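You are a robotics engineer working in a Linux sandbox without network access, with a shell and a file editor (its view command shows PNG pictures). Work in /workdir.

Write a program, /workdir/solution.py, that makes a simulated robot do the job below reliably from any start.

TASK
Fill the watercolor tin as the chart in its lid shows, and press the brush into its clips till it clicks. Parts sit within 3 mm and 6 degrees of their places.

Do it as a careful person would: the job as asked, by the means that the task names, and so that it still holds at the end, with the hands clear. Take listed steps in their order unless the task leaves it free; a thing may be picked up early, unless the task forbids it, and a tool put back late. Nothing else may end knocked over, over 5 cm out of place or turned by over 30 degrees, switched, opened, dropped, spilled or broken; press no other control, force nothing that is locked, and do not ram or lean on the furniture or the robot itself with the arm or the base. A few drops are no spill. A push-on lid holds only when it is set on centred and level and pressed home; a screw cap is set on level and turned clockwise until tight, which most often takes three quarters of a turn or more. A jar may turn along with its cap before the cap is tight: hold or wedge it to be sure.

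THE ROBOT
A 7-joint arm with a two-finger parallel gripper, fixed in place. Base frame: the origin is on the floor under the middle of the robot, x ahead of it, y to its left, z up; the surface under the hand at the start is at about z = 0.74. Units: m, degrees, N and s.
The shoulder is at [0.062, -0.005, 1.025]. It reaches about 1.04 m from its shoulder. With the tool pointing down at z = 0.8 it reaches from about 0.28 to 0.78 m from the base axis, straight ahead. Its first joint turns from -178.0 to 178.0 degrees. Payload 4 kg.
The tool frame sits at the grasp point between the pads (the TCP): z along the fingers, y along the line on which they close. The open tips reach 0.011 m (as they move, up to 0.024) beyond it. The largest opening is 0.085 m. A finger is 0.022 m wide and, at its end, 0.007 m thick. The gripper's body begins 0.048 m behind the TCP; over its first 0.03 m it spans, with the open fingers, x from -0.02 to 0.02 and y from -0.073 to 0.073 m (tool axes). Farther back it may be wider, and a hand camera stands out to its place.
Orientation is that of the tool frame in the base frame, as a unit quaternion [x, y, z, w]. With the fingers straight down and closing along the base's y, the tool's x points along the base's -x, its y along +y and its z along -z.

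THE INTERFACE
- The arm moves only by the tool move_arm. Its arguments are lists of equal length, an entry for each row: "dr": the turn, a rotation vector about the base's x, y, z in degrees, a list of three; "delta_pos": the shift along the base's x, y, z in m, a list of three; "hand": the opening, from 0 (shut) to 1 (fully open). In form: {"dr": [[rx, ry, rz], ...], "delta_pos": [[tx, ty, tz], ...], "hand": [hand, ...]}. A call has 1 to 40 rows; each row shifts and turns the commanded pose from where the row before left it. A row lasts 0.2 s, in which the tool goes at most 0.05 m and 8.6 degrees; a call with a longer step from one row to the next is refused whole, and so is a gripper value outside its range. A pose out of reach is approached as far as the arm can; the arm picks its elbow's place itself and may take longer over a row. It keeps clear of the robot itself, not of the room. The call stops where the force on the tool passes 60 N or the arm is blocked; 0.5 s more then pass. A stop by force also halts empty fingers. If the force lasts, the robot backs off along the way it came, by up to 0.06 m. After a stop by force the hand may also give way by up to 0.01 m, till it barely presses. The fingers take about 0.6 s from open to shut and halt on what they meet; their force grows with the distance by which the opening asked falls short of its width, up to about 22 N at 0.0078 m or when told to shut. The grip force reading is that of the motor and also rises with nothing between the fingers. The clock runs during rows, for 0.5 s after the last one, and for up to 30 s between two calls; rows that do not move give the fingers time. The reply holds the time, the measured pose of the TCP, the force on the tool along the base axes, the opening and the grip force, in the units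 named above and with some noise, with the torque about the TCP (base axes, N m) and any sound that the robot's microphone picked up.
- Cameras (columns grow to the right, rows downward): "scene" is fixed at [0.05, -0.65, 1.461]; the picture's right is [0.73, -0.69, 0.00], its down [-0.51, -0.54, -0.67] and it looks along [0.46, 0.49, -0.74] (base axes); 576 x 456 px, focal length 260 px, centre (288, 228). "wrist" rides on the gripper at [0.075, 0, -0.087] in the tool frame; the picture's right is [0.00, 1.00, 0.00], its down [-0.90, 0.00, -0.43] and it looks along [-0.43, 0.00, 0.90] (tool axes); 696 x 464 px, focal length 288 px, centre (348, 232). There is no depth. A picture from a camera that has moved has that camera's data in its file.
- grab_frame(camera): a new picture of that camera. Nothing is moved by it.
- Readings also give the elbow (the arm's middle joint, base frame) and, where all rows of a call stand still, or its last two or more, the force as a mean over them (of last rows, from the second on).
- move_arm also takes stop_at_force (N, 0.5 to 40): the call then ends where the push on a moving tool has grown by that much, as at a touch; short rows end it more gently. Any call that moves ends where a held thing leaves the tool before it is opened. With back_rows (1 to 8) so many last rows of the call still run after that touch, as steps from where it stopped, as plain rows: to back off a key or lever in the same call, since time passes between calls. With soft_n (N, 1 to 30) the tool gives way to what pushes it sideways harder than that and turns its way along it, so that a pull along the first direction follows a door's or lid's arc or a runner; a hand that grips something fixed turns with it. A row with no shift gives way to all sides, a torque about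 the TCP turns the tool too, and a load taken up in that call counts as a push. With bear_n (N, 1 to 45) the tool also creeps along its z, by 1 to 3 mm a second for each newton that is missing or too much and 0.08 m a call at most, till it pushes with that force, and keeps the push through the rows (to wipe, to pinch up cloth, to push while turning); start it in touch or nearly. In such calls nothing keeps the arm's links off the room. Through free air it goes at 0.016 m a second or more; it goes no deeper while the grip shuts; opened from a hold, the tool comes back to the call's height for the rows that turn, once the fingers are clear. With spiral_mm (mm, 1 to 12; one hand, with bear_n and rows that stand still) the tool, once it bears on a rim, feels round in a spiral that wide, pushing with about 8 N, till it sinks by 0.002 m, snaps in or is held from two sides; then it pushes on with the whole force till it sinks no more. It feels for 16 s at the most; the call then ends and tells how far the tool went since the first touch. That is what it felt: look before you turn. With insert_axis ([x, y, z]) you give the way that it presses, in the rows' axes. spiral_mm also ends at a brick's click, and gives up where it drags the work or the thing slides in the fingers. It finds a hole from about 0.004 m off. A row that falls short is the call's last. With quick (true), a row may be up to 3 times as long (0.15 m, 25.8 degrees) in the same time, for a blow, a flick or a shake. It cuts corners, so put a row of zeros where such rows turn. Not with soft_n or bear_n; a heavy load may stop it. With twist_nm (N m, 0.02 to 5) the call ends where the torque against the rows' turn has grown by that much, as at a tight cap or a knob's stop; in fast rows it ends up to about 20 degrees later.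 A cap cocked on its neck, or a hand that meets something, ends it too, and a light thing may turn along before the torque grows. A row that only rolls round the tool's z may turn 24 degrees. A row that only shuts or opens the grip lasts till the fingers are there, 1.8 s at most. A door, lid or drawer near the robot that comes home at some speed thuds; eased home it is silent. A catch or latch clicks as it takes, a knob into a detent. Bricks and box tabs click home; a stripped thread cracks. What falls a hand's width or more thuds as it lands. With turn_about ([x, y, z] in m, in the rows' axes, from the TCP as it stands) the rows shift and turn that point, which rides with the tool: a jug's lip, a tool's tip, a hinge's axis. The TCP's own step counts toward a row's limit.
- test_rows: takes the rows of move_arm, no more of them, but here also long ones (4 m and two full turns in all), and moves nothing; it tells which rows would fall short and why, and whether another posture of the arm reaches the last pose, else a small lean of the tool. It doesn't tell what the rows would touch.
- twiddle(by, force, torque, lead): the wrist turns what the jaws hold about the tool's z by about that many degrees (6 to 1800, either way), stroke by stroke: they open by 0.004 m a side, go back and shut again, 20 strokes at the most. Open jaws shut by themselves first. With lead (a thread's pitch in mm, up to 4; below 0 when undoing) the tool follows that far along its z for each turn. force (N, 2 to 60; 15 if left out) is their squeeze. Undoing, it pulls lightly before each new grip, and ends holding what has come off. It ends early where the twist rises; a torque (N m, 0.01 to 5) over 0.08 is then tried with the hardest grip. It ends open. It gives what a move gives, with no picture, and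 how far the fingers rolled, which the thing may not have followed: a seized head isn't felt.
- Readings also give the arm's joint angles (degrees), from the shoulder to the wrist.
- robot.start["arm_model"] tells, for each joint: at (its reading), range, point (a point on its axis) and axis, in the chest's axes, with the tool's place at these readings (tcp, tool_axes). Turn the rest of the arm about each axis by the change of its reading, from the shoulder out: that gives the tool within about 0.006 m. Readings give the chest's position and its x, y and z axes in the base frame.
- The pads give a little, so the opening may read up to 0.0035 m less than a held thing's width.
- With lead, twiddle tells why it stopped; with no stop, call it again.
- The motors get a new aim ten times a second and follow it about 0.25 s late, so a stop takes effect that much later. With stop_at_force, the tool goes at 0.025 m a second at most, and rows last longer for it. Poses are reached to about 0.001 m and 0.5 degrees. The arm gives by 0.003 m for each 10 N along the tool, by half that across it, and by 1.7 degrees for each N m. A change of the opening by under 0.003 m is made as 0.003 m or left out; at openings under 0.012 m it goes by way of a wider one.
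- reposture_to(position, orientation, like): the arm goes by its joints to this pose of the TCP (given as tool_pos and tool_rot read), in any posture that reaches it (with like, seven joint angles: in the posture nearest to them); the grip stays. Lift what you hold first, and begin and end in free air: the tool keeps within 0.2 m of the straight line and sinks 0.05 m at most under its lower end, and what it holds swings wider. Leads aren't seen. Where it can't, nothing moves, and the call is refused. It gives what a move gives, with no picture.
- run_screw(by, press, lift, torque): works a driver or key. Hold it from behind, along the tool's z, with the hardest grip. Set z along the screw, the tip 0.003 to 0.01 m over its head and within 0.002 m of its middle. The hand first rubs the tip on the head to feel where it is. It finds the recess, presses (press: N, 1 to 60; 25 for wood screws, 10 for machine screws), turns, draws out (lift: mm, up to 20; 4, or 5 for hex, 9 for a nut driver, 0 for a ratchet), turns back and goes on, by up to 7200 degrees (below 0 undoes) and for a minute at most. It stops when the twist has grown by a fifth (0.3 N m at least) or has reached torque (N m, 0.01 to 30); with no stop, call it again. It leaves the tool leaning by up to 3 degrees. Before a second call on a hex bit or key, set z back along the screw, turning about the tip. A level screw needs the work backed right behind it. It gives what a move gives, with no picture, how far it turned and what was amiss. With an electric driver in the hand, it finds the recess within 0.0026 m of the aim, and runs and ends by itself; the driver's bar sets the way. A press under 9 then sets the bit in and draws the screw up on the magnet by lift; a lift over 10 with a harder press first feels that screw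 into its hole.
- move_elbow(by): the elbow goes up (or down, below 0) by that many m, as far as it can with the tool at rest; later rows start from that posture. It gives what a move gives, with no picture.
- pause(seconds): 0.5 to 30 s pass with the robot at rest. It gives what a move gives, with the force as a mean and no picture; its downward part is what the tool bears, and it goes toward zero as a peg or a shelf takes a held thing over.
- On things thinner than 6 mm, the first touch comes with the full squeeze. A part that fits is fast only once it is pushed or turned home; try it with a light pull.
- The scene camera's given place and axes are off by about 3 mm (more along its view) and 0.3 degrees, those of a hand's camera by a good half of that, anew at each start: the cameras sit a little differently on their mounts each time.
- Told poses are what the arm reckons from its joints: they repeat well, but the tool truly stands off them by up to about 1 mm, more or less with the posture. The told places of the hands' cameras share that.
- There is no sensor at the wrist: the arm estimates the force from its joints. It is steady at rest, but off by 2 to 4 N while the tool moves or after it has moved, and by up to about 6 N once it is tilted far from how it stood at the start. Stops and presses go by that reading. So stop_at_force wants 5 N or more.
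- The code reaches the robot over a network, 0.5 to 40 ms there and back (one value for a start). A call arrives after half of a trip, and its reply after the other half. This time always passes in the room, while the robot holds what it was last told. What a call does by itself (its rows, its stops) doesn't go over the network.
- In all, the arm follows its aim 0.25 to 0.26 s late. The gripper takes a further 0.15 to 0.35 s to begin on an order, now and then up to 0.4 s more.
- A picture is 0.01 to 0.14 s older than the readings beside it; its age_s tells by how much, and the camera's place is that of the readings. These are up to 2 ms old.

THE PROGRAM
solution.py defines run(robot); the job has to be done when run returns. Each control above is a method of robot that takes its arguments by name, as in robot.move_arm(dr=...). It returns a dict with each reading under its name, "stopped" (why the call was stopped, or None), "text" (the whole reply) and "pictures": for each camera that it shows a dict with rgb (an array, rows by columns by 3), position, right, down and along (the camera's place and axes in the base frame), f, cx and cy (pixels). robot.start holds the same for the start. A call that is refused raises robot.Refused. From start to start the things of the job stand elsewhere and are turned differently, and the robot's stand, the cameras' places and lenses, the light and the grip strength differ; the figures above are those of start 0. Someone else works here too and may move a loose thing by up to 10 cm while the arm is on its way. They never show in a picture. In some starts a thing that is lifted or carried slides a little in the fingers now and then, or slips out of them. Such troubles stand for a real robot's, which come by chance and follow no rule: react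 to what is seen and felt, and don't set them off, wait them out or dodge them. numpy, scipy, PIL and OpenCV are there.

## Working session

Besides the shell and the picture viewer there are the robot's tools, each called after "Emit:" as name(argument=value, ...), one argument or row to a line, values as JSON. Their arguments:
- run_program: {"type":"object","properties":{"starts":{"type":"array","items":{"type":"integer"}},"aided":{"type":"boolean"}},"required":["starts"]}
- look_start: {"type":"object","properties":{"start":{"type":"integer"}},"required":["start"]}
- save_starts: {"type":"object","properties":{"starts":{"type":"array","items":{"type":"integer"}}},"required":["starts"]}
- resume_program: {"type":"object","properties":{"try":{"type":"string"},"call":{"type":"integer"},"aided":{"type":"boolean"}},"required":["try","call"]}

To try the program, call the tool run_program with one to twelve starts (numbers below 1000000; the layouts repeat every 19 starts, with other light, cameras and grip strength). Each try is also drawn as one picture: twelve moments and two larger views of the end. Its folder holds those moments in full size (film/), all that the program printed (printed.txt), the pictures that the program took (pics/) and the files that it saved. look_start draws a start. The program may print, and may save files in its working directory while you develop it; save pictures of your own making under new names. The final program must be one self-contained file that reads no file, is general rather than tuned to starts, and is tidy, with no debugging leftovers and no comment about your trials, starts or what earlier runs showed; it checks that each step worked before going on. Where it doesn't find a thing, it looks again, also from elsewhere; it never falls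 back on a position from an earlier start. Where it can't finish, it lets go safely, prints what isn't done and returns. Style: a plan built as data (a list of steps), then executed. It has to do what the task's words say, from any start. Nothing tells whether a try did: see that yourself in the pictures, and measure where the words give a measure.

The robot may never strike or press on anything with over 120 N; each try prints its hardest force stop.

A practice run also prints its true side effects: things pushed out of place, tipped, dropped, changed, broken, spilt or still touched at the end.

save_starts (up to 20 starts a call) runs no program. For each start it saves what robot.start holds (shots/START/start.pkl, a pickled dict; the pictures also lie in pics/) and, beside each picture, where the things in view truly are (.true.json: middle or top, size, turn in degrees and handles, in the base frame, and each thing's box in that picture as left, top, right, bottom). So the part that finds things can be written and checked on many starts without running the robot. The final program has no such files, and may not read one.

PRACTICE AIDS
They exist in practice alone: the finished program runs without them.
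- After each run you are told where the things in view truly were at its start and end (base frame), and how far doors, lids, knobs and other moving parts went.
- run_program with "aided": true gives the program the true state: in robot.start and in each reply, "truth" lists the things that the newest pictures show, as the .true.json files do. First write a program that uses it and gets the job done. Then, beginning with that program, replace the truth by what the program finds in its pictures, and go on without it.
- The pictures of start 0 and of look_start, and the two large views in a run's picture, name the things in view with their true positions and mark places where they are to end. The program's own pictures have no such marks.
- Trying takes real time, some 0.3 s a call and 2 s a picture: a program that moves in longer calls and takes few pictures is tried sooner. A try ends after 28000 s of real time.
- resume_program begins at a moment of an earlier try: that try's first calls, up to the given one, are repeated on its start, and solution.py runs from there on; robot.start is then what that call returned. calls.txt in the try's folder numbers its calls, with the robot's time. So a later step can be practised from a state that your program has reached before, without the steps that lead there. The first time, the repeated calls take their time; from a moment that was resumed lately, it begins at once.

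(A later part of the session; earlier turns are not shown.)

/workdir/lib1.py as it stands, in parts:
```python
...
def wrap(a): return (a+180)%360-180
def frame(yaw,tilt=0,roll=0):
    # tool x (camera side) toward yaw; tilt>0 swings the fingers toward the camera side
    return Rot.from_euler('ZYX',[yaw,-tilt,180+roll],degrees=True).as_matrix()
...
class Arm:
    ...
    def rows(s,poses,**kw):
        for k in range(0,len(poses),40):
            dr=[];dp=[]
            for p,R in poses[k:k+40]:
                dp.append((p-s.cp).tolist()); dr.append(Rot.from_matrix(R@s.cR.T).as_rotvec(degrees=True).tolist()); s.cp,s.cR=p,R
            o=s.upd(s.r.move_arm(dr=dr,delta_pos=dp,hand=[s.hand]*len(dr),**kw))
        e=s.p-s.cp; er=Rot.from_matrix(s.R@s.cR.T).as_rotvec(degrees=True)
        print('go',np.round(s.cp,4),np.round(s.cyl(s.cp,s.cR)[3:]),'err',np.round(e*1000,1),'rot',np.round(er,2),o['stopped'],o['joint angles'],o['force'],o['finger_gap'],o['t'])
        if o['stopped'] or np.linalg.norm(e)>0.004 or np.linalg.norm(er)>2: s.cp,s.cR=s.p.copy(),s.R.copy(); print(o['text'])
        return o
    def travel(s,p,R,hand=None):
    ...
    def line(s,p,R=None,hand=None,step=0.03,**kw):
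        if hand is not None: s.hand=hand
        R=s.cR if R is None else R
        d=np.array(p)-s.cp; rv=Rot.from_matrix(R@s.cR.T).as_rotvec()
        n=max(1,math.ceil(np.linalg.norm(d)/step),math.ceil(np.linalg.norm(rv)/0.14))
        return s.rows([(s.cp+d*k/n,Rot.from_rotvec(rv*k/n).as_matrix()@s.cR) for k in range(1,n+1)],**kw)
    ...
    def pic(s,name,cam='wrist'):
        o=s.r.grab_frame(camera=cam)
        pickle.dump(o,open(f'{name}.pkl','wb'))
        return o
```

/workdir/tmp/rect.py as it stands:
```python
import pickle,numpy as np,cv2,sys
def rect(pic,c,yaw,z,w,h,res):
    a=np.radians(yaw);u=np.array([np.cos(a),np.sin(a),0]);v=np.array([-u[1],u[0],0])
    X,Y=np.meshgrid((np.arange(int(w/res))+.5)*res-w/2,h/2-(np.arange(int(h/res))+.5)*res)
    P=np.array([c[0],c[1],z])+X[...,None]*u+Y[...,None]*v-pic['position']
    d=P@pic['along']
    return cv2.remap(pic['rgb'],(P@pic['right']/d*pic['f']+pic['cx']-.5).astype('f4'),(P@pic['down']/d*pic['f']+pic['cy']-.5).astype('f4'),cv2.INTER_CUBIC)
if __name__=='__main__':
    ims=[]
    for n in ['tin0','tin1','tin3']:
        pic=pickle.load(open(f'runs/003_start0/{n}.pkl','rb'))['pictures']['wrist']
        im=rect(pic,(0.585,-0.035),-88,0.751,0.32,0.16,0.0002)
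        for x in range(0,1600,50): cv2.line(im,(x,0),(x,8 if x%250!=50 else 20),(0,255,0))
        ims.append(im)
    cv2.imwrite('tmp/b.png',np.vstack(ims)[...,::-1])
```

View /workdir/tmp/a.png

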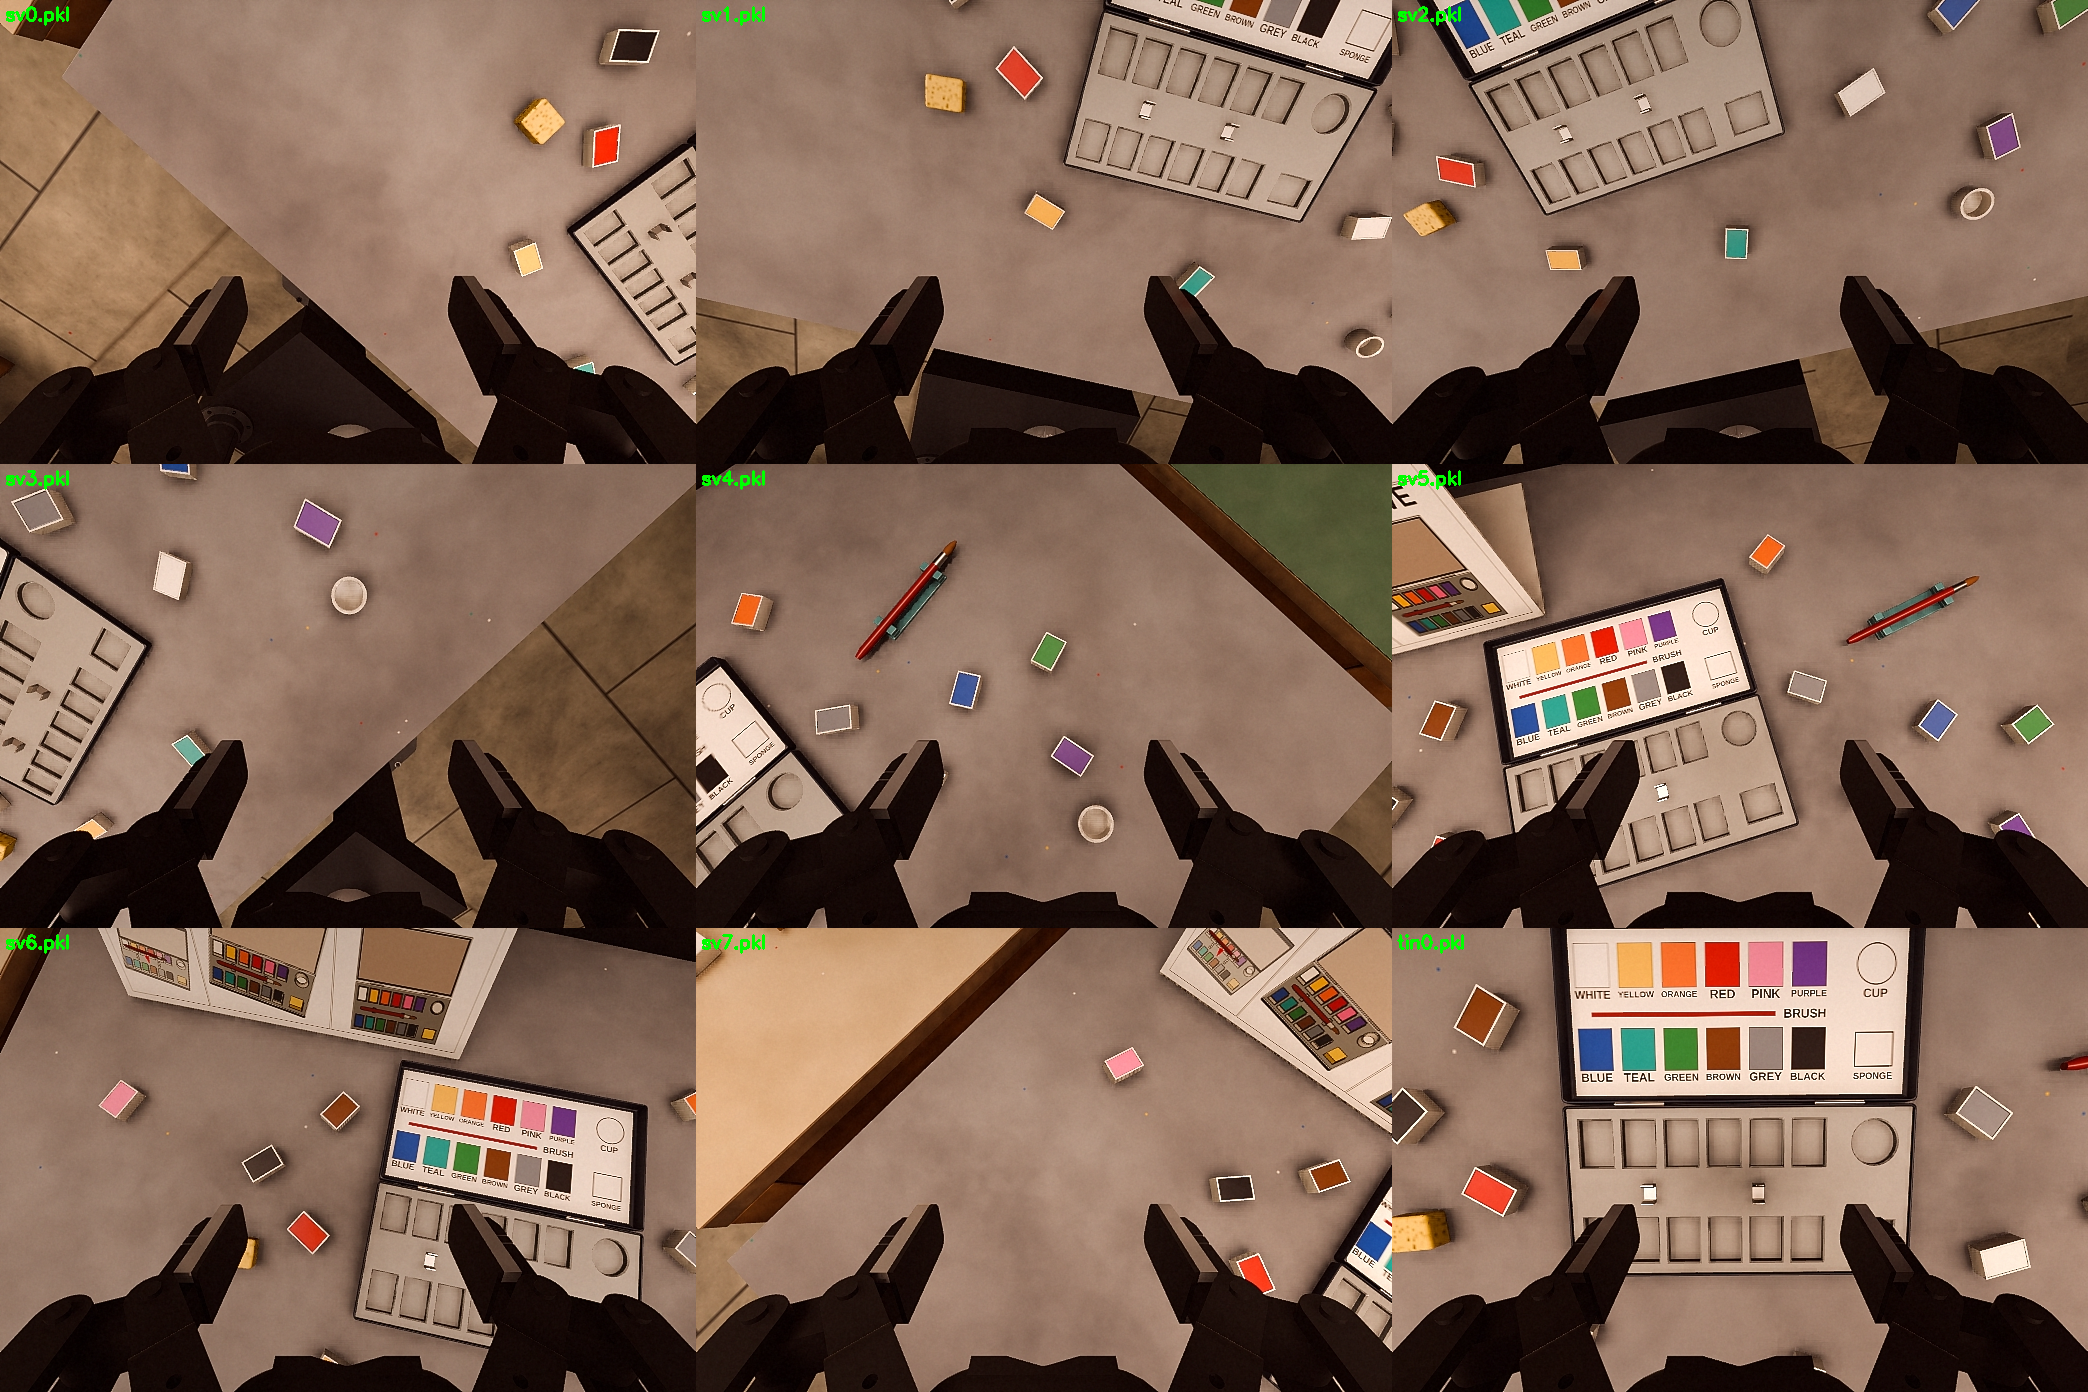

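View /workdir/tmp/b.png

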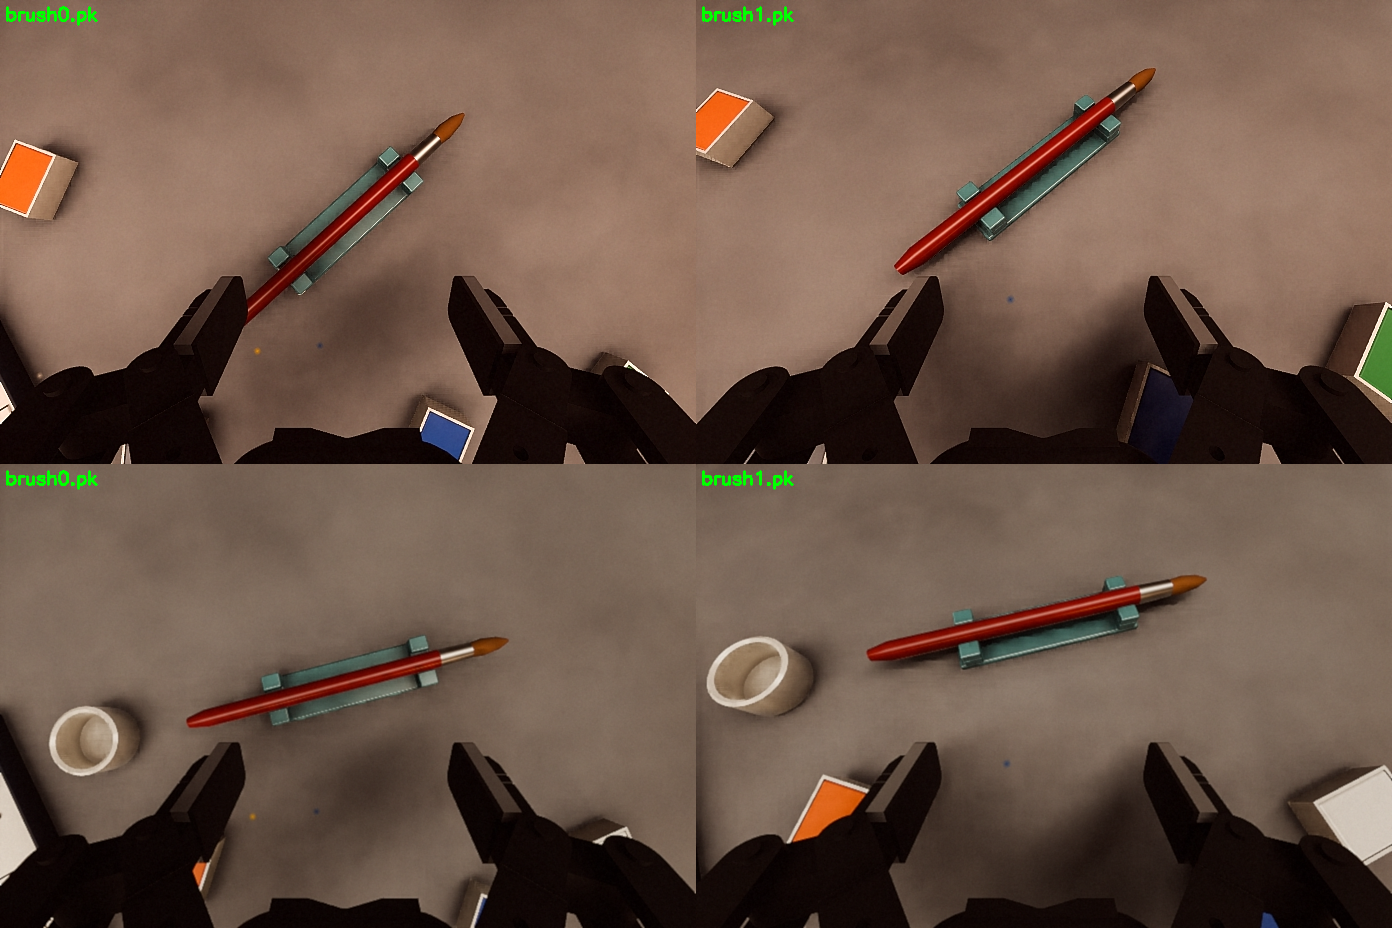

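```bash
cd /workdir; cat > tmp/r2.py <<'E'
import sys; sys.path.insert(0,'tmp')
from rect import *
def L(f): return pickle.load(open(f,'rb'))['pictures']['wrist']
def ticks(im,res):
    h,w=im.shape[:2]
    for k in range(-20,21):
        x=int(w/2+k*0.01/res); cv2.line(im,(x,0),(x,6 if k%5 else 16),(0,255,0))
        y=int(h/2+k*0.01/res); cv2.line(im,(0,y),(6 if k%5 else 16,y),(0,255,0))
    return im
a=ticks(rect(L('runs/004_start1/tin2.pkl'),(0.585+0.146,-0.05),-90,0.742,0.30,0.16,0.0002),0.0002)
b=ticks(rect(L('runs/004_start1/brush0.pkl'),(0.715,-0.379),-105,0.754,0.2,0.04,0.0002/1.5),0.0002/1.5)
c=np.hstack([ticks(rect(L(f),p,y,z,0.05,0.05,0.0002/1.5),0.0002/1.5) for f,p,y,z in [('runs/004_start1/brush0.pkl',(0.756,-0.242),0,0.758),('runs/004_start0/brush0.pkl',(0.827,-0.228),-141,0.755),('runs/004_start0/sv1.pkl',(0.542,0.238),97,0.758),('runs/003_start0/brush0.pkl',(0.656,-0.228),-32,0.755)]])
W=min(a.shape[1],b.shape[1],c.shape[1])
cv2.imwrite('tmp/a.png',np.vstack([a[:,:W],b[:,:W],c[:,:W]])[...,::-1])
E
python3 tmp/r2.py
```

```text
(no output)
```

View /workdir/tmp/a.png

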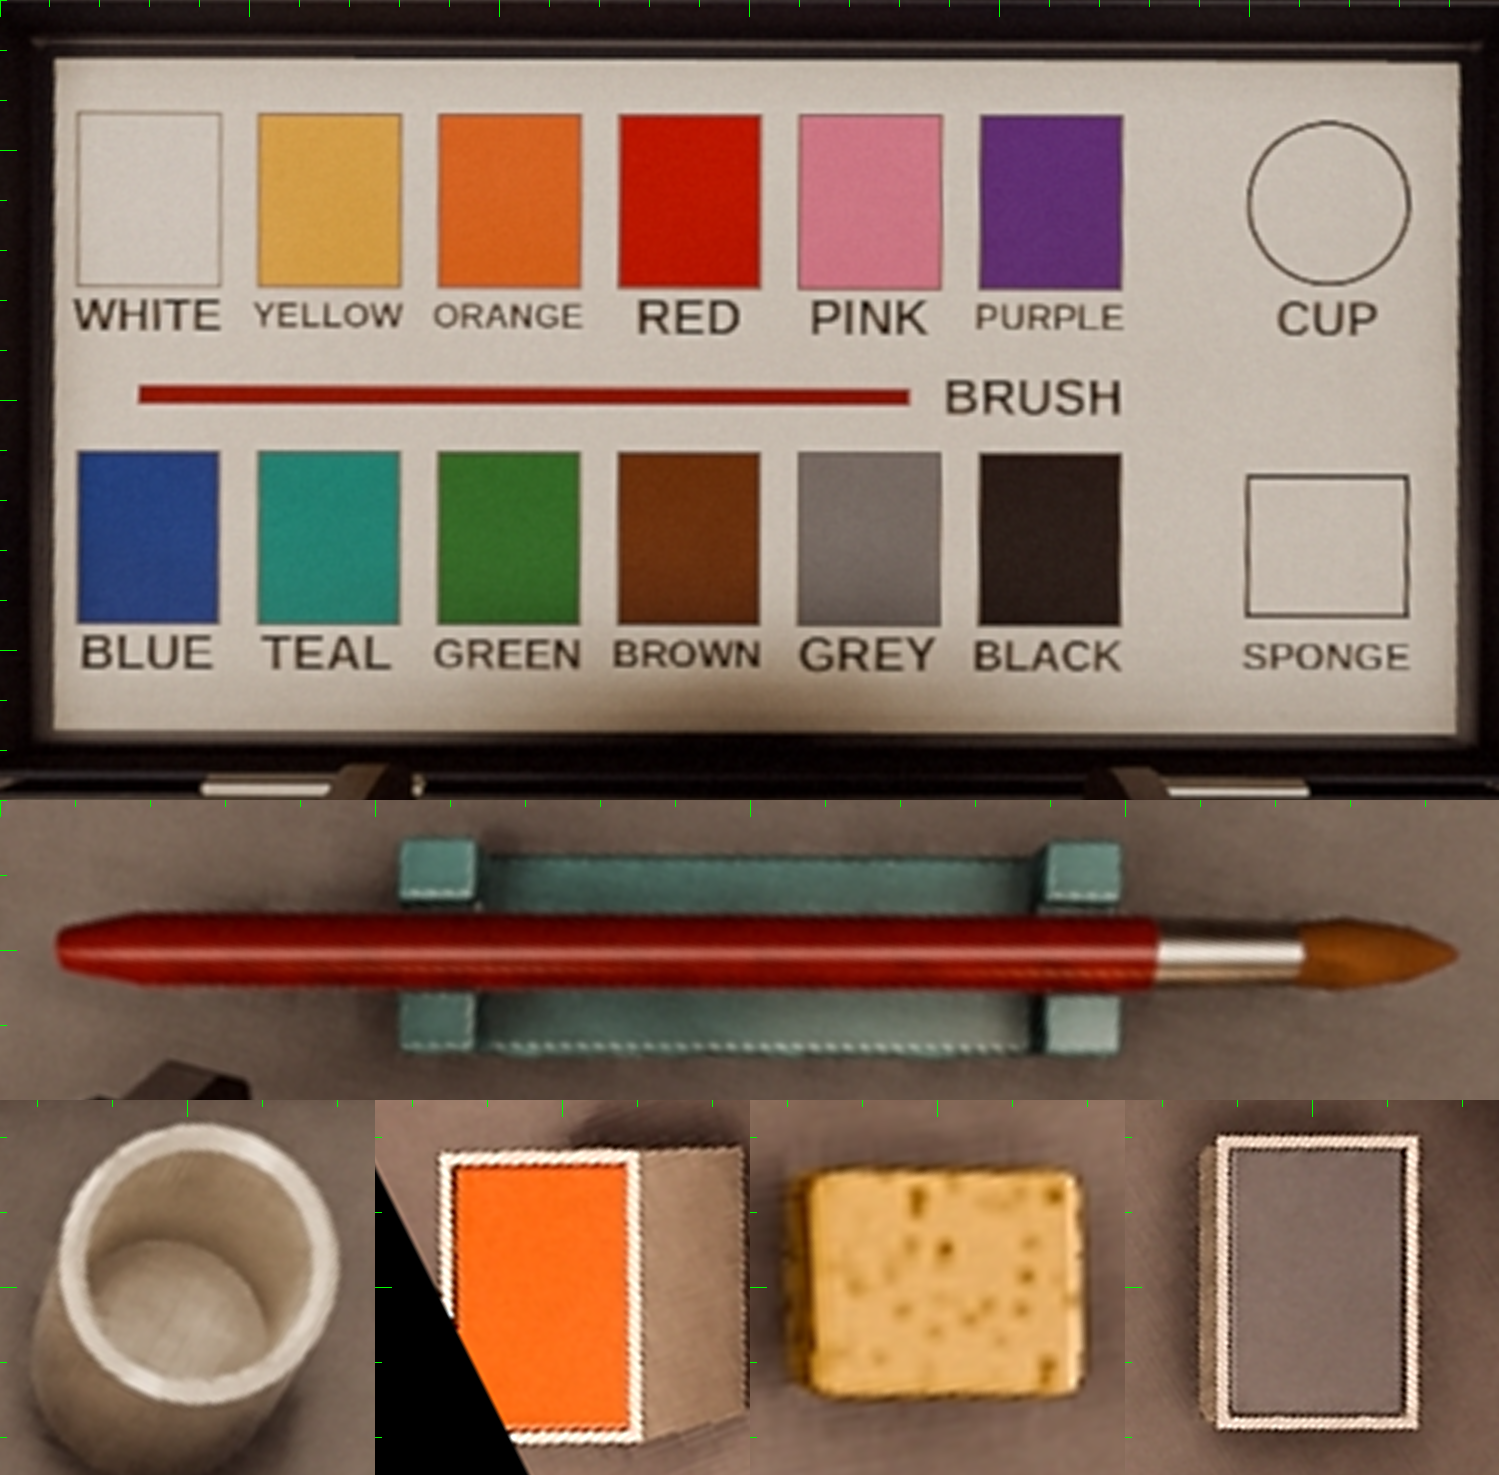

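```bash
cd /workdir; cat > tmp/ba.py <<'E'
import pickle,numpy as np,cv2,glob,sys,json
from scipy.spatial.transform import Rotation as Rot
from scipy.optimize import least_squares
from scipy.ndimage import map_coordinates
def tip(g): return 0.011+np.sqrt(0.0575**2-(g/2-0.0055)**2)-0.044
class V:
    def __init__(s,f):
        o=pickle.load(open(f,'rb')); p=o['pictures']['wrist']; s.rgb=p['rgb']; s.p0=np.array(p['position']); 
        s.R0=Rot.from_matrix(np.array([p['right'],p['down'],p['along']]).T).as_matrix(); s.f=p['f']; s.c=np.array([p['cx'],p['cy']])-.5
        s.tp=np.array(o['tool_pos']); s.tR=Rot.from_quat(o['tool_rot']).as_matrix(); s.gap=o['finger_gap']
        s.g=cv2.GaussianBlur(s.rgb.astype('f4').min(2)*0.5+s.rgb.astype('f4').mean(2)*0.5,(0,0),0.7)
        m=np.zeros(s.rgb.shape[:2],'u1'); t=tip(s.gap); h=s.gap/2
        for sg in(1,-1):
            for (x,y0,y1,z0,z1) in[(0.014,h-0.003,h+0.012,t-0.04,t+0.003),(0.016,h,h+0.016,t-0.05,t-0.012),(0.022,h*0.6,h+0.035,-0.06,t-0.034),(0.026,0,0.08,-0.07,-0.044)]:
                P=np.array([[a*x,sg*y,z] for a in(1,-1) for y in(y0,y1) for z in(z0,z1)])@s.tR.T+s.tp
                cv2.fillConvexPoly(m,cv2.convexHull(np.round(s.proj(P,np.zeros(7))).astype('i4')),1)
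        m[:4]=m[-4:]=1;m[:,:4]=m[:,-4:]=1
        s.mask=m
    def proj(s,P,c):
        Q=((P-s.p0)@s.R0-c[:3])@Rot.from_rotvec(c[3:6]).as_matrix()
        return Q[...,:2]/Q[...,2:]*s.f*(1+c[6])+s.c
G0=dict(tx=.1405,ty=.0695,zt=.012,x0=-.1185,pitch=.035,row=.0405,ww=.0145,wl=.0205,sx=.1095,sy=-.0405,sw=.0195,sl=.0165,cx=.1095,cy=.0405,cr=.0195,
  zc=.002,cx0=-.1165,cp=.035,cy1=.146+.039,cy2=.146-.0265,cw=.0138,cl=.0168,zw=0.0)
keys=list(G0)
def rect(cx,cy,hw,hl,z,n,sign,cls):
    P=[];N=[]
    for nx,ny in[(1,0),(-1,0),(0,1),(0,-1)]:
        for t in np.linspace(-.75,.75,n) if n<10 else np.linspace(-.95,.95,n):
            P.append([cx+nx*hw+abs(ny)*t*hw,cy+ny*hl+abs(nx)*t*hl,z]);N.append([sign*nx,sign*ny,0])
    return P,N,[cls]*len(P)
def model(g):
    parts=[rect(0,0,g['tx'],g['ty'],g['zt']+g['zw'],30,-1,0)]
    for k in range(6):
        for s in(1,-1): parts.append(rect(g['x0']+k*g['pitch'],s*g['row'],g['ww'],g['wl'],g['zt'],4,1,1))
        for y in(g['cy1'],g['cy2']):
            if not(k==0 and y==g['cy1']): parts.append(rect(g['cx0']+k*g['cp'],y,g['cw'],g['cl'],g['zc'],3,1,2))
    parts.append(rect(g['sx'],g['sy'],g['sw'],g['sl'],g['zt'],4,1,3))
    a=np.arange(20)*np.pi/10
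    parts.append(([[g['cx']+g['cr']*np.cos(t),g['cy']+g['cr']*np.sin(t),g['zt']] for t in a],[[np.cos(t),np.sin(t),0] for t in a],[4]*20))
    return [np.concatenate([p[i] for p in parts]) for i in range(3)]
def place(P,t,vec=False):
    Q=P@Rot.from_rotvec([0,0,t[3]]).as_matrix().T
    return Q if vec else Q+t[:3]
def search(v,W,N,c,rng,first):
    u=v.proj(W,c); T=np.cross(N,[0,0,1]); tu=v.proj(W+T*1e-4,c)-u; nu=v.proj(W+N*1e-4,c)-u
    n=np.c_[-tu[:,1],tu[:,0]]; n/=np.linalg.norm(n,axis=1)[:,None]; n*=np.sign((n*nu).sum(1))[:,None]
    tu/=np.linalg.norm(tu,axis=1)[:,None]
    s=np.arange(-rng-.5,rng+.51,.25); 
    pr=0
    for k in(-2,-1,0,1,2):
        X=u[:,None]+s[None,:,None]*n[:,None]+k*tu[:,None]
        pr=pr+map_coordinates(v.g,[X[...,1],X[...,0]],order=3,prefilter=False)/5
    ok=map_coordinates(v.mask,[X[...,1],X[...,0]],order=0,cval=1).max(1)==0
    ok&=((W-v.p0)@v.R0[:,2]>0.03)
    g=pr[:,4:]-pr[:,:-4]; ss=s[2:-2]
    pk=np.zeros_like(g,bool); pk[:,1:-1]=(g[:,1:-1]>g[:,:-2])&(g[:,1:-1]>=g[:,2:])&(g[:,1:-1]>5)
    sc=np.where(pk,g,0); sc=np.where(first[:,None],np.where(pk,100+ss,0),sc)
    i=np.clip(sc.argmax(1),1,g.shape[1]-2); r=np.arange(len(i)); ok&=sc.max(1)>0
    a,b,d=g[r,i-1],g[r,i],g[r,i+1]; off=ss[i]+.25*np.clip((a-d)/(2*(a-2*b+d)-1e-9),-1,1)
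    return ok,u+off[:,None]*n,n,b
if __name__=='__main__':
    runs=sys.argv[1:]
    D=[]
    for r in runs:
        vs=[V(f) for f in sorted(glob.glob(r+'/tin*.pkl'))]
        st=int(r.split('start')[1]); t=json.load(open(f'shots/{st}/pics/000_scene.true.json'))['things'][0]
        D.append(dict(vs=vs,x=np.r_[np.zeros(7),t['centre'][:2],0.74,np.radians(t['yaw'])],t=t))
    g=np.array([G0[k] for k in keys])
    for it,(rng,free) in enumerate([(9,0),(6,0),(4,0),(3,1),(2.5,1),(2,1),(2,1)]):
        P,N,C=model(dict(zip(keys,g)))
        for d in D:
            d['m']=[search(v,place(P,d['x'][7:]),place(N,d['x'][7:],1),d['x'][:7],rng,np.isin(C,[1,3,4])&(it>3)) for v in d['vs']]
            if it<3: d['m']=[(m[0]&np.isin(C,[0,2]),)+m[1:] for m in d['m']]
        def res(z,split=False):
            gg=z[-len(g):] if free else g
            P=model(dict(zip(keys,gg)))[0]; out=[]
            for k,d in enumerate(D):
                x=z[k*11:k*11+11]; W=place(P,x[7:])
                for v,(ok,u,n,b) in zip(d['vs'],d['m']): out.append(((v.proj(W[ok],x[:7])-u[ok])*n[ok]).sum(1))
                if not split: out.append(np.r_[x[6]*FW,(x[9]-.74)*(3000 if free else 1)])
            return out if split else np.concatenate(out)
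        FW=3000
        z=np.concatenate([d['x'] for d in D]+([g] if free else []))
        s=least_squares(res,z,loss='soft_l1',f_scale=.4,x_scale=1e-3,max_nfev=8); z=s.x
        for k,d in enumerate(D): d['x']=z[k*11:k*11+11]
        if free: g=z[-len(g):]
    print({k:round(float(v)*1000,2) for k,v in zip(keys,g)})
    R=res(z,True); k=0
    for d in D:
        x=d['x']; print('cam mm',np.round(x[:3]*1000,2),'deg',np.round(np.degrees(x[3:6]),2),'f',round(x[6],4),'tin',np.round(x[7:10],4),round(np.degrees(x[10]),2),d['t']['centre'],d['t']['yaw'])
        o=[]
        for v,m in zip(d['vs'],d['m']):
            o.append([round(float(np.median(abs(R[k][C[m[0]]==c]))),2) if (C[m[0]]==c).any() else None for c in range(3)]); k+=1
        print(o)
    pickle.dump((dict(zip(keys,g)),{r:d['x'] for r,d in zip(runs,D)}),open('tmp/ba.pkl','wb'))
    d=D[0]; ims=[]
    for v,m in list(zip(d['vs'],d['m']))[3:5]:
        im=v.rgb.copy(); im[v.mask>0]//=2; im[v.mask>0,2]+=60; im=cv2.resize(im,None,fx=2,fy=2,interpolation=cv2.INTER_CUBIC)
        for u in v.proj(place(model(dict(zip(keys,g)))[0],d['x'][7:]),d['x'][:7]): cv2.circle(im,tuple(np.round(u*2+.5).astype(int).tolist()),1,(0,255,0),-1)
        ims.append(im)
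    cv2.imwrite('tmp/a.png',np.vstack(ims)[...,::-1])
E
time python3 tmp/ba.py runs/004_start0 runs/004_start1
```

```text
Traceback (most recent call last):
  File "/workdir/tmp/ba.py", line 65, in <module>
    vs=[V(f) for f in sorted(glob.glob(r+'/tin*.pkl'))]
        ~^^^
  File "/workdir/tmp/ba.py", line 10, in __init__
    s.tp=np.array(o['tool_pos']); s.tR=Rot.from_quat(o['tool_rot']).as_matrix(); s.gap=o['finger_gap']
                  ~^^^^^^^^^^^^
KeyError: 'tool_pos'

real	0m0.596s
user	0m0.620s
sys	0m0.095s
```

```bash
cd /workdir; python3 -c "
import pickle,numpy as np
from scipy.spatial.transform import Rotation as Rot
o=pickle.load(open('runs/004_start0/tin0.pkl','rb')); print([k for k in o], o['text'])
for i in range(0,19,2):
    s=pickle.load(open(f'shots/{i}/start.pkl','rb')); p=s['pictures']['wrist']; R=Rot.from_quat(s['tool_rot']).as_matrix()
    print(np.round((p['position']-s['tool_pos'])@R,4),np.round(p['along']@R,4),np.round(p['right']@R,4),s['finger_gap'],p['age_s'])
"
```

```text
['stopped', 'text', 'taken', 'truth', 'pictures'] taken
[ 0.0751  0.0005 -0.0883] [-4.302e-01 -9.000e-04  9.027e-01] [1.e-04 1.e+00 1.e-03] 0.0851 0.024
[ 0.0748 -0.0006 -0.0881] [-0.4312 -0.0029  0.9022] [-0.0015  1.      0.0025] 0.0851 0.05
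[ 0.0756  0.0003 -0.0881] [-4.308e-01 -6.000e-04  9.025e-01] [-5.e-04  1.e+00  5.e-04] 0.0853 0.046
[ 0.0754 -0.0001 -0.0883] [-0.4296 -0.0014  0.903 ] [-2.0e-04  1.0e+00  1.5e-03] 0.0852 0.047
[ 0.0747 -0.0006 -0.0882] [-0.4304  0.      0.9027] [-7.e-04  1.e+00 -2.e-04] 0.0853 0.043
[ 0.0754 -0.0005 -0.0883] [-4.308e-01  8.000e-04  9.025e-01] [ 9.e-04  1.e+00 -5.e-04] 0.0853 0.017
[ 0.0755  0.0003 -0.0884] [-4.305e-01  8.000e-04  9.026e-01] [-1.e-04  1.e+00 -9.e-04] 0.0851 0.029
[ 0.0751 -0.0005 -0.0884] [-4.299e-01  5.000e-04  9.029e-01] [-0.0013  1.     -0.0012] 0.0851 0.045
[ 0.0758  0.0004 -0.0883] [-4.301e-01 -3.000e-04  9.028e-01] [5.e-04 1.e+00 6.e-04] 0.0851 0.035
[ 0.0758 -0.0001 -0.0881] [-4.300e-01 -1.000e-04  9.029e-01] [0.e+00 1.e+00 2.e-04] 0.0852 0.12
```

```bash
cd /workdir; cat > tmp/cc.py <<'E'
import pickle,numpy as np,re
from scipy.spatial.transform import Rotation as Rot
for run in ['runs/004_start0','runs/004_start1']:
    L=[l for l in open(run+'/printed.txt') if l.startswith('go')]
    names=[f'sv{k}' for k in range(8)]+[f'tin{k}' for k in range(9)]+[None,'brush0','brush1']
    out=[]
    for l,n in zip(L,names):
        if not n: continue
        a=[np.array(x.replace(',',' ').split(),float) for x in re.findall(r'\[([^\]]*)\]',l)]
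        p=pickle.load(open(f'{run}/{n}.pkl','rb'))['pictures']['wrist']
        Rc=np.array([p['right'],p['down'],p['along']]).T
        M=np.array([[0,1,0],[-0.9026,0,-0.4304],[-0.4304,0,0.9026]]).T
        R=Rc@M.T
        out.append(np.round((p['position']-(a[0]+a[2]/1000))@R*1000,1))
    print(np.array(out).T)
E
python3 tmp/cc.py
```

```text
[[ 75.7  75.2  75.2  74.8  75.1  75.2  75.8  76.2  75.6  75.2  75.3  74.6
   74.7  74.4  75.9  75.7  75.6  75.5  75.7]
 [ -0.1  -0.3  -0.5  -0.6  -0.3  -0.4  -0.8  -0.2  -0.6  -0.7  -0.4  -0.2
    0.   -0.2   0.1   0.1   0.4  -0.5  -0.6]
 [-88.3 -88.3 -88.  -88.1 -88.4 -88.4 -88.1 -87.9 -88.4 -88.2 -88.4 -88.2
  -88.5 -88.3 -88.3 -88.6 -88.4 -88.3 -88.1]]
[[ 75.   74.8  75.4  75.6  75.8  75.7  75.3  75.4  75.2  75.1  75.1  75.7
   75.9  75.6  74.7  74.7  74.7  75.8  76.1]
 [  0.6   0.4   0.3   0.2   0.3   0.6   0.6   0.4   0.9   0.3   0.7   0.
   -0.    0.1  -0.   -0.6  -0.3   0.7   0.6]
 [-88.4 -88.2 -88.  -87.9 -87.9 -88.1 -88.  -88.5 -88.2 -88.  -87.9 -88.2
  -87.9 -88.2 -88.  -88.1 -88.2 -88.1 -87.8]]
```

```bash
cd /workdir; python3 - <<'E'
s=open('tmp/ba.py').read()
s=s.replace("s.tp=np.array(o['tool_pos']); s.tR=Rot.from_quat(o['tool_rot']).as_matrix(); s.gap=o['finger_gap']",
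"s.tR=s.R0@np.array([[0,1,0],[-0.9026,0,-0.4304],[-0.4304,0,0.9026]]); s.tp=s.p0-s.tR@[0.0753,0,-0.0882]; s.gap=o.get('gap',0.085)")
open('tmp/ba.py','w').write(s)
E
time python3 tmp/ba.py runs/004_start0 runs/004_start1
```

```text
{'tx': 141.0, 'ty': 69.77, 'zt': 12.1, 'x0': -118.19, 'pitch': 35.05, 'row': 41.08, 'ww': 14.56, 'wl': 20.56, 'sx': 110.29, 'sy': -40.21, 'sw': 18.9, 'sl': 15.85, 'cx': 110.82, 'cy': 40.89, 'cr': 19.4, 'zc': 3.97, 'cx0': -118.09, 'cp': 35.06, 'cy1': 184.01, 'cy2': 118.39, 'cw': 13.95, 'cl': 17.02, 'zw': 0.07}
cam mm [ 0.99 -0.25  1.56] deg [ 0.05 -0.25  0.46] f -0.0004 tin [ 0.5846 -0.0339  0.7398] -88.01 [0.585, -0.035, 0.75] -88.0
[[0.16, 0.21, 0.22], [0.13, 0.2, 0.18], [0.56, 0.34, 0.39], [0.17, 0.18, 0.34], [0.39, 0.38, 0.42], [0.09, 0.2, 0.14], [0.45, 0.41, 0.41], [0.82, 0.78, 0.88], [0.52, 0.33, 0.31]]
cam mm [ 0.67 -0.93  2.76] deg [ 0.12  0.01 -0.07] f -0.0009 tin [ 0.5858 -0.0513  0.7402] -90.11 [0.585, -0.05, 0.75] -90.0
[[0.13, 0.46, 0.28], [0.21, 0.33, 0.56], [0.12, 0.57, 0.27], [0.22, 0.18, 0.51], [0.15, 0.15, 0.17], [0.36, 0.43, 0.48], [0.13, 0.19, 0.3], [0.49, 0.42, 0.61], [0.27, 0.34, 0.23]]
real	0m5.060s
user	0m7.704s
sys	0m0.204s
```

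View /workdir/tmp/a.png

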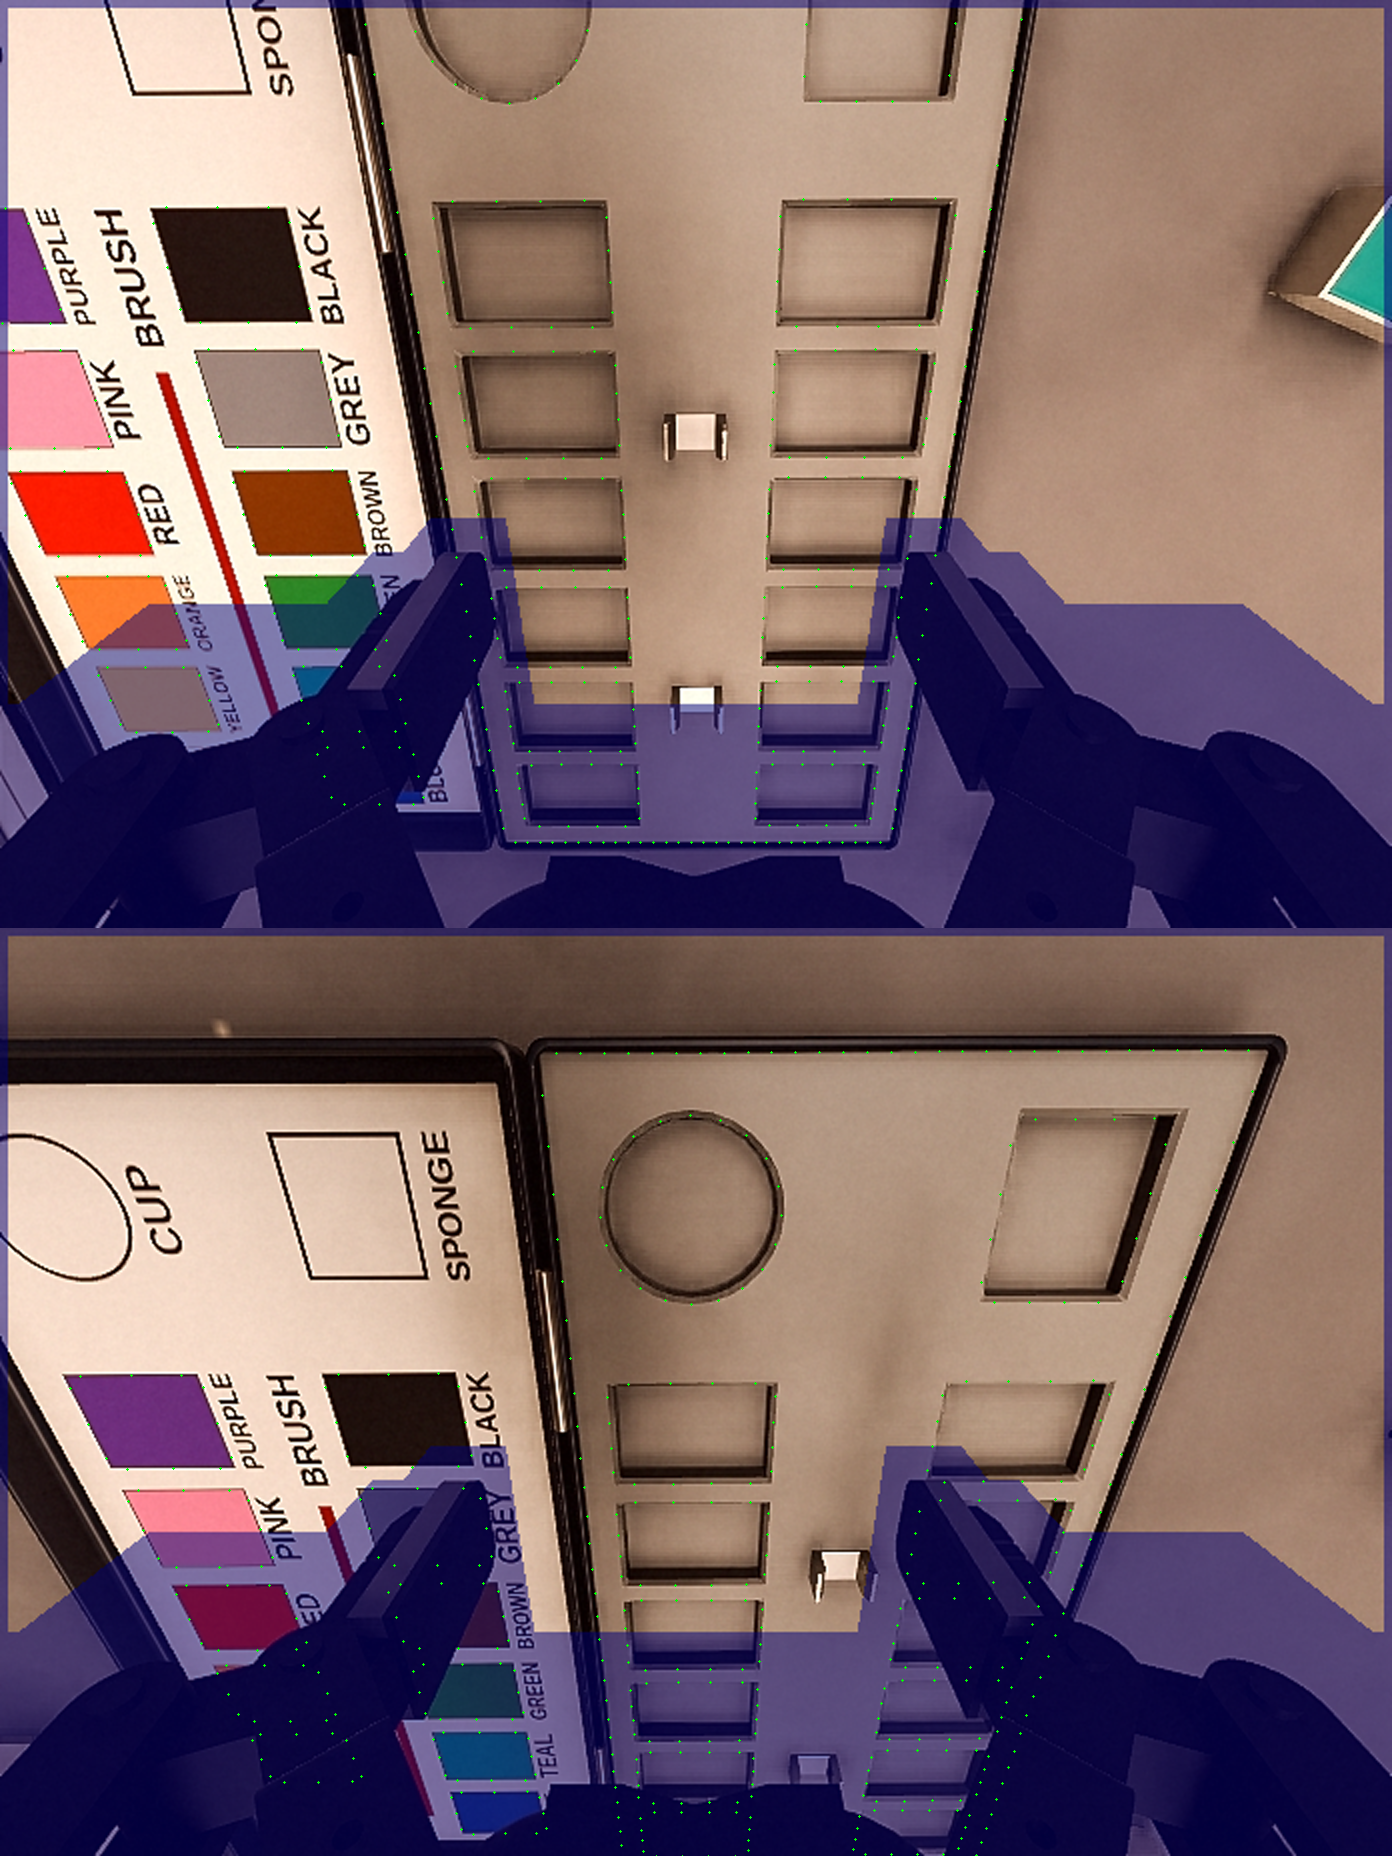

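```bash
cd /workdir
sed -e "s/        print('go'/        log('go'/" -e "s/; print(o\['text'\])/; log(o['text'])/" -e "s/        pickle.dump(o,/        o['gap']=s.last['finger_gap']; o['read']={k:v for k,v in s.last.items() if k!='pictures'}; pickle.dump(o,/" lib1.py > lib2.py
cat >> lib2.py <<'E'
def log(*a):
    with open('log.txt','a') as f: print(*a,file=f)
def tip(g): return 0.011+math.sqrt(0.0575**2-(g/2-0.0055)**2)-0.044
E
cat lib2.py > solution.py; cat >> solution.py <<'E'
def run(robot):
    a=Arm(robot)
    T={t['name']:t for t in robot.start['truth']}
    ty=-88.01; tc=np.array([0.5846,-0.0339,0.74]); TR=Rot.from_euler('z',ty,degrees=True).as_matrix()
    def grip(g,n=1):
        a.hand=g/0.085; o=a.rows([(a.cp,a.cR)]*n); log('grip',g,o['finger_gap'],o['grasp_force']); return o
    def truth(n):
        o=a.pic(n); return {t['name']:t for t in o['truth']}
    def best(y,p):
        az=math.degrees(math.atan2(p[1],p[0]-0.06)); return y if abs(wrap(y-az))<=90 else y+180
    for name,w,ask,off,slot,tz in [('yellow watercolor pan',0.038,0,0,(-.083,.041),0.008),('red watercolor pan',0.038,0,0,(-.013,.041),0.006),('yellow lifting sponge',0.030,0.026,0,(.111,-.041),0.008),('small mixing cup',0.036,0.033,0,(.111,.041),0.008)]:
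        n=name.split()[0]+name.split()[2]
        t=T[name]; p=np.array(t['centre']); y=best(t['yaw']+off,p); h=tip(w)+tz
        a.travel([p[0],p[1],0.83],frame(y),hand=(w+0.016)/0.085); a.pic(n+'_a')
        a.line([p[0],p[1],0.74+h],stop_at_force=6); a.pic(n+'_b')
        grip(ask); grip(ask,2); a.pic(n+'_c')
        a.line([p[0],p[1],0.80])
        q=tc+TR@[slot[0],slot[1],0]
        a.travel([q[0],q[1],0.80],frame(ty)); a.line([q[0],q[1],0.74+h+0.026]); a.rows([(a.cp,a.cR)]*2); log(truth(n+'_d').get(name))
        o=a.line([q[0],q[1],0.74+h-0.001],stop_at_force=6,step=0.004); log(o['text']); log('bottom z',a.p[2]-h); log(truth(n+'_e').get(name))
        grip(w+0.008); a.line([q[0],q[1],0.80]); log(truth(n+'_f').get(name))
    t=T['watercolor brush']; p=np.array(t['centre']); R=frame(t['yaw'],0,18)
    log(R[:,2])
    g=p-R[:,2]*(tip(0.01)-0.0035)
    a.travel([0.6,-0.3,0.84],R,hand=0.026/0.085); a.line(g-R[:,2]*0.05); a.pic('br_a')
    a.line(g,stop_at_force=6); a.pic('br_b'); grip(0); a.pic('br_c'); a.line(g+[-0.01,0,0.04])
    q=tc+TR@[-0.0305,0,0]; h=tip(0.01)-0.0035
    a.travel([q[0],q[1],0.82],frame(ty)); a.line([q[0],q[1],0.775+h]); log(truth('br_d').get('watercolor brush'))
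    o=a.line([q[0],q[1],0.754+h],stop_at_force=5,step=0.003); log(o['text']); log(truth('br_e').get('watercolor brush'))
    for k in range(9):
        o=a.line(a.cp-[0,0,0.001]); log(o['text'].split('joint')[0],o['text'].split('chest axes')[1][60:], 'z',a.p[2]-h)
        if 'click' in o['text'] or abs(o['force'][2])>25: break
    log(truth('br_f').get('watercolor brush'))
    grip(0.018); a.line([q[0],q[1],0.83]); log(truth('br_g').get('watercolor brush'),truth('br_h').get('watercolor tin'))
E
```

```text
(no output)
```

Emit:
run_program(
  starts=[0],
  aided=true,
)

```text
start 0: the program ran to its end; ended at 100 s after 95 calls; force stops 0; side effects: none; picture: runs/005_start0/film.png
truly, at the start (base frame, m): watercolor tin middle [0.585, -0.035, 0.75], turned -88.0 degrees; teal watercolor pan middle [0.414, -0.097, 0.747], turned 72.0 degrees; red watercolor pan middle [0.579, 0.171, 0.747], turned 151.0 degrees; black watercolor pan middle [0.638, 0.24, 0.747], turned -134.0 degrees; yellow watercolor pan middle [0.451, 0.11, 0.747], turned -16.0 degrees; pink watercolor pan middle [0.671, 0.422, 0.747], turned -110.0 degrees; brown watercolor pan middle [0.718, 0.172, 0.747], turned -120.0 degrees; green watercolor pan middle [0.556, -0.454, 0.747], turned 20.0 degrees; white watercolor pan middle [0.535, -0.26, 0.747], turned 19.0 degrees; purple watercolor pan middle [0.454, -0.395, 0.747], turned -76.0 degrees; orange watercolor pan middle [0.827, -0.228, 0.747], turned -141.0 degrees; grey watercolor pan middle [0.656, -0.228, 0.747], turned -32.0 degrees; blue watercolor pan middle [0.586, -0.356, 0.747], turned 36.0 degrees; small mixing cup middle [0.388, -0.366, 0.749], turned -96.0 degrees; yellow lifting sponge middle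 [0.542, 0.238, 0.749], turned 97.0 degrees; watercolor brush middle [0.715, -0.376, 0.754], turned -77.0 degrees
truly, at the end (base frame, m): watercolor tin middle [0.584, -0.035, 0.75], turned -88.0 degrees; teal watercolor pan middle [0.414, -0.097, 0.747], turned 72.0 degrees; red watercolor pan middle [0.625, -0.02, 0.753], turned 92.0 degrees; black watercolor pan middle [0.638, 0.24, 0.747], turned -134.0 degrees; yellow watercolor pan middle [0.622, 0.05, 0.753], turned -88.0 degrees; pink watercolor pan middle [0.671, 0.422, 0.747], turned -110.0 degrees; green watercolor pan middle [0.556, -0.454, 0.747], turned 20.0 degrees; white watercolor pan middle [0.535, -0.26, 0.747], turned 19.0 degrees; purple watercolor pan middle [0.454, -0.395, 0.747], turned -76.0 degrees; orange watercolor pan middle [0.827, -0.228, 0.747], turned -141.0 degrees; grey watercolor pan middle [0.608, -0.287, 0.747], turned -34.0 degrees; blue watercolor pan middle [0.586, -0.356, 0.747], turned 36.0 degrees; small mixing cup middle [0.63, -0.144, 0.754], turned -88.0 degrees; yellow lifting sponge middle [0.548, -0.146, 0.757], turned -88.0 degrees; watercolor brush middle [0.583, -0.005, 0.757], turned -88.0 degrees; watercolor tin lid middle [0.73, -0.028, 0.743], turned to 180.0 degrees (shut 0.0, open 180.0)
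truly, parts that move: watercolor tin lid turns from 0 (shut) to 180 (open) degrees: 180 at the start, 180 to 180 on the way, 180 at the end
```

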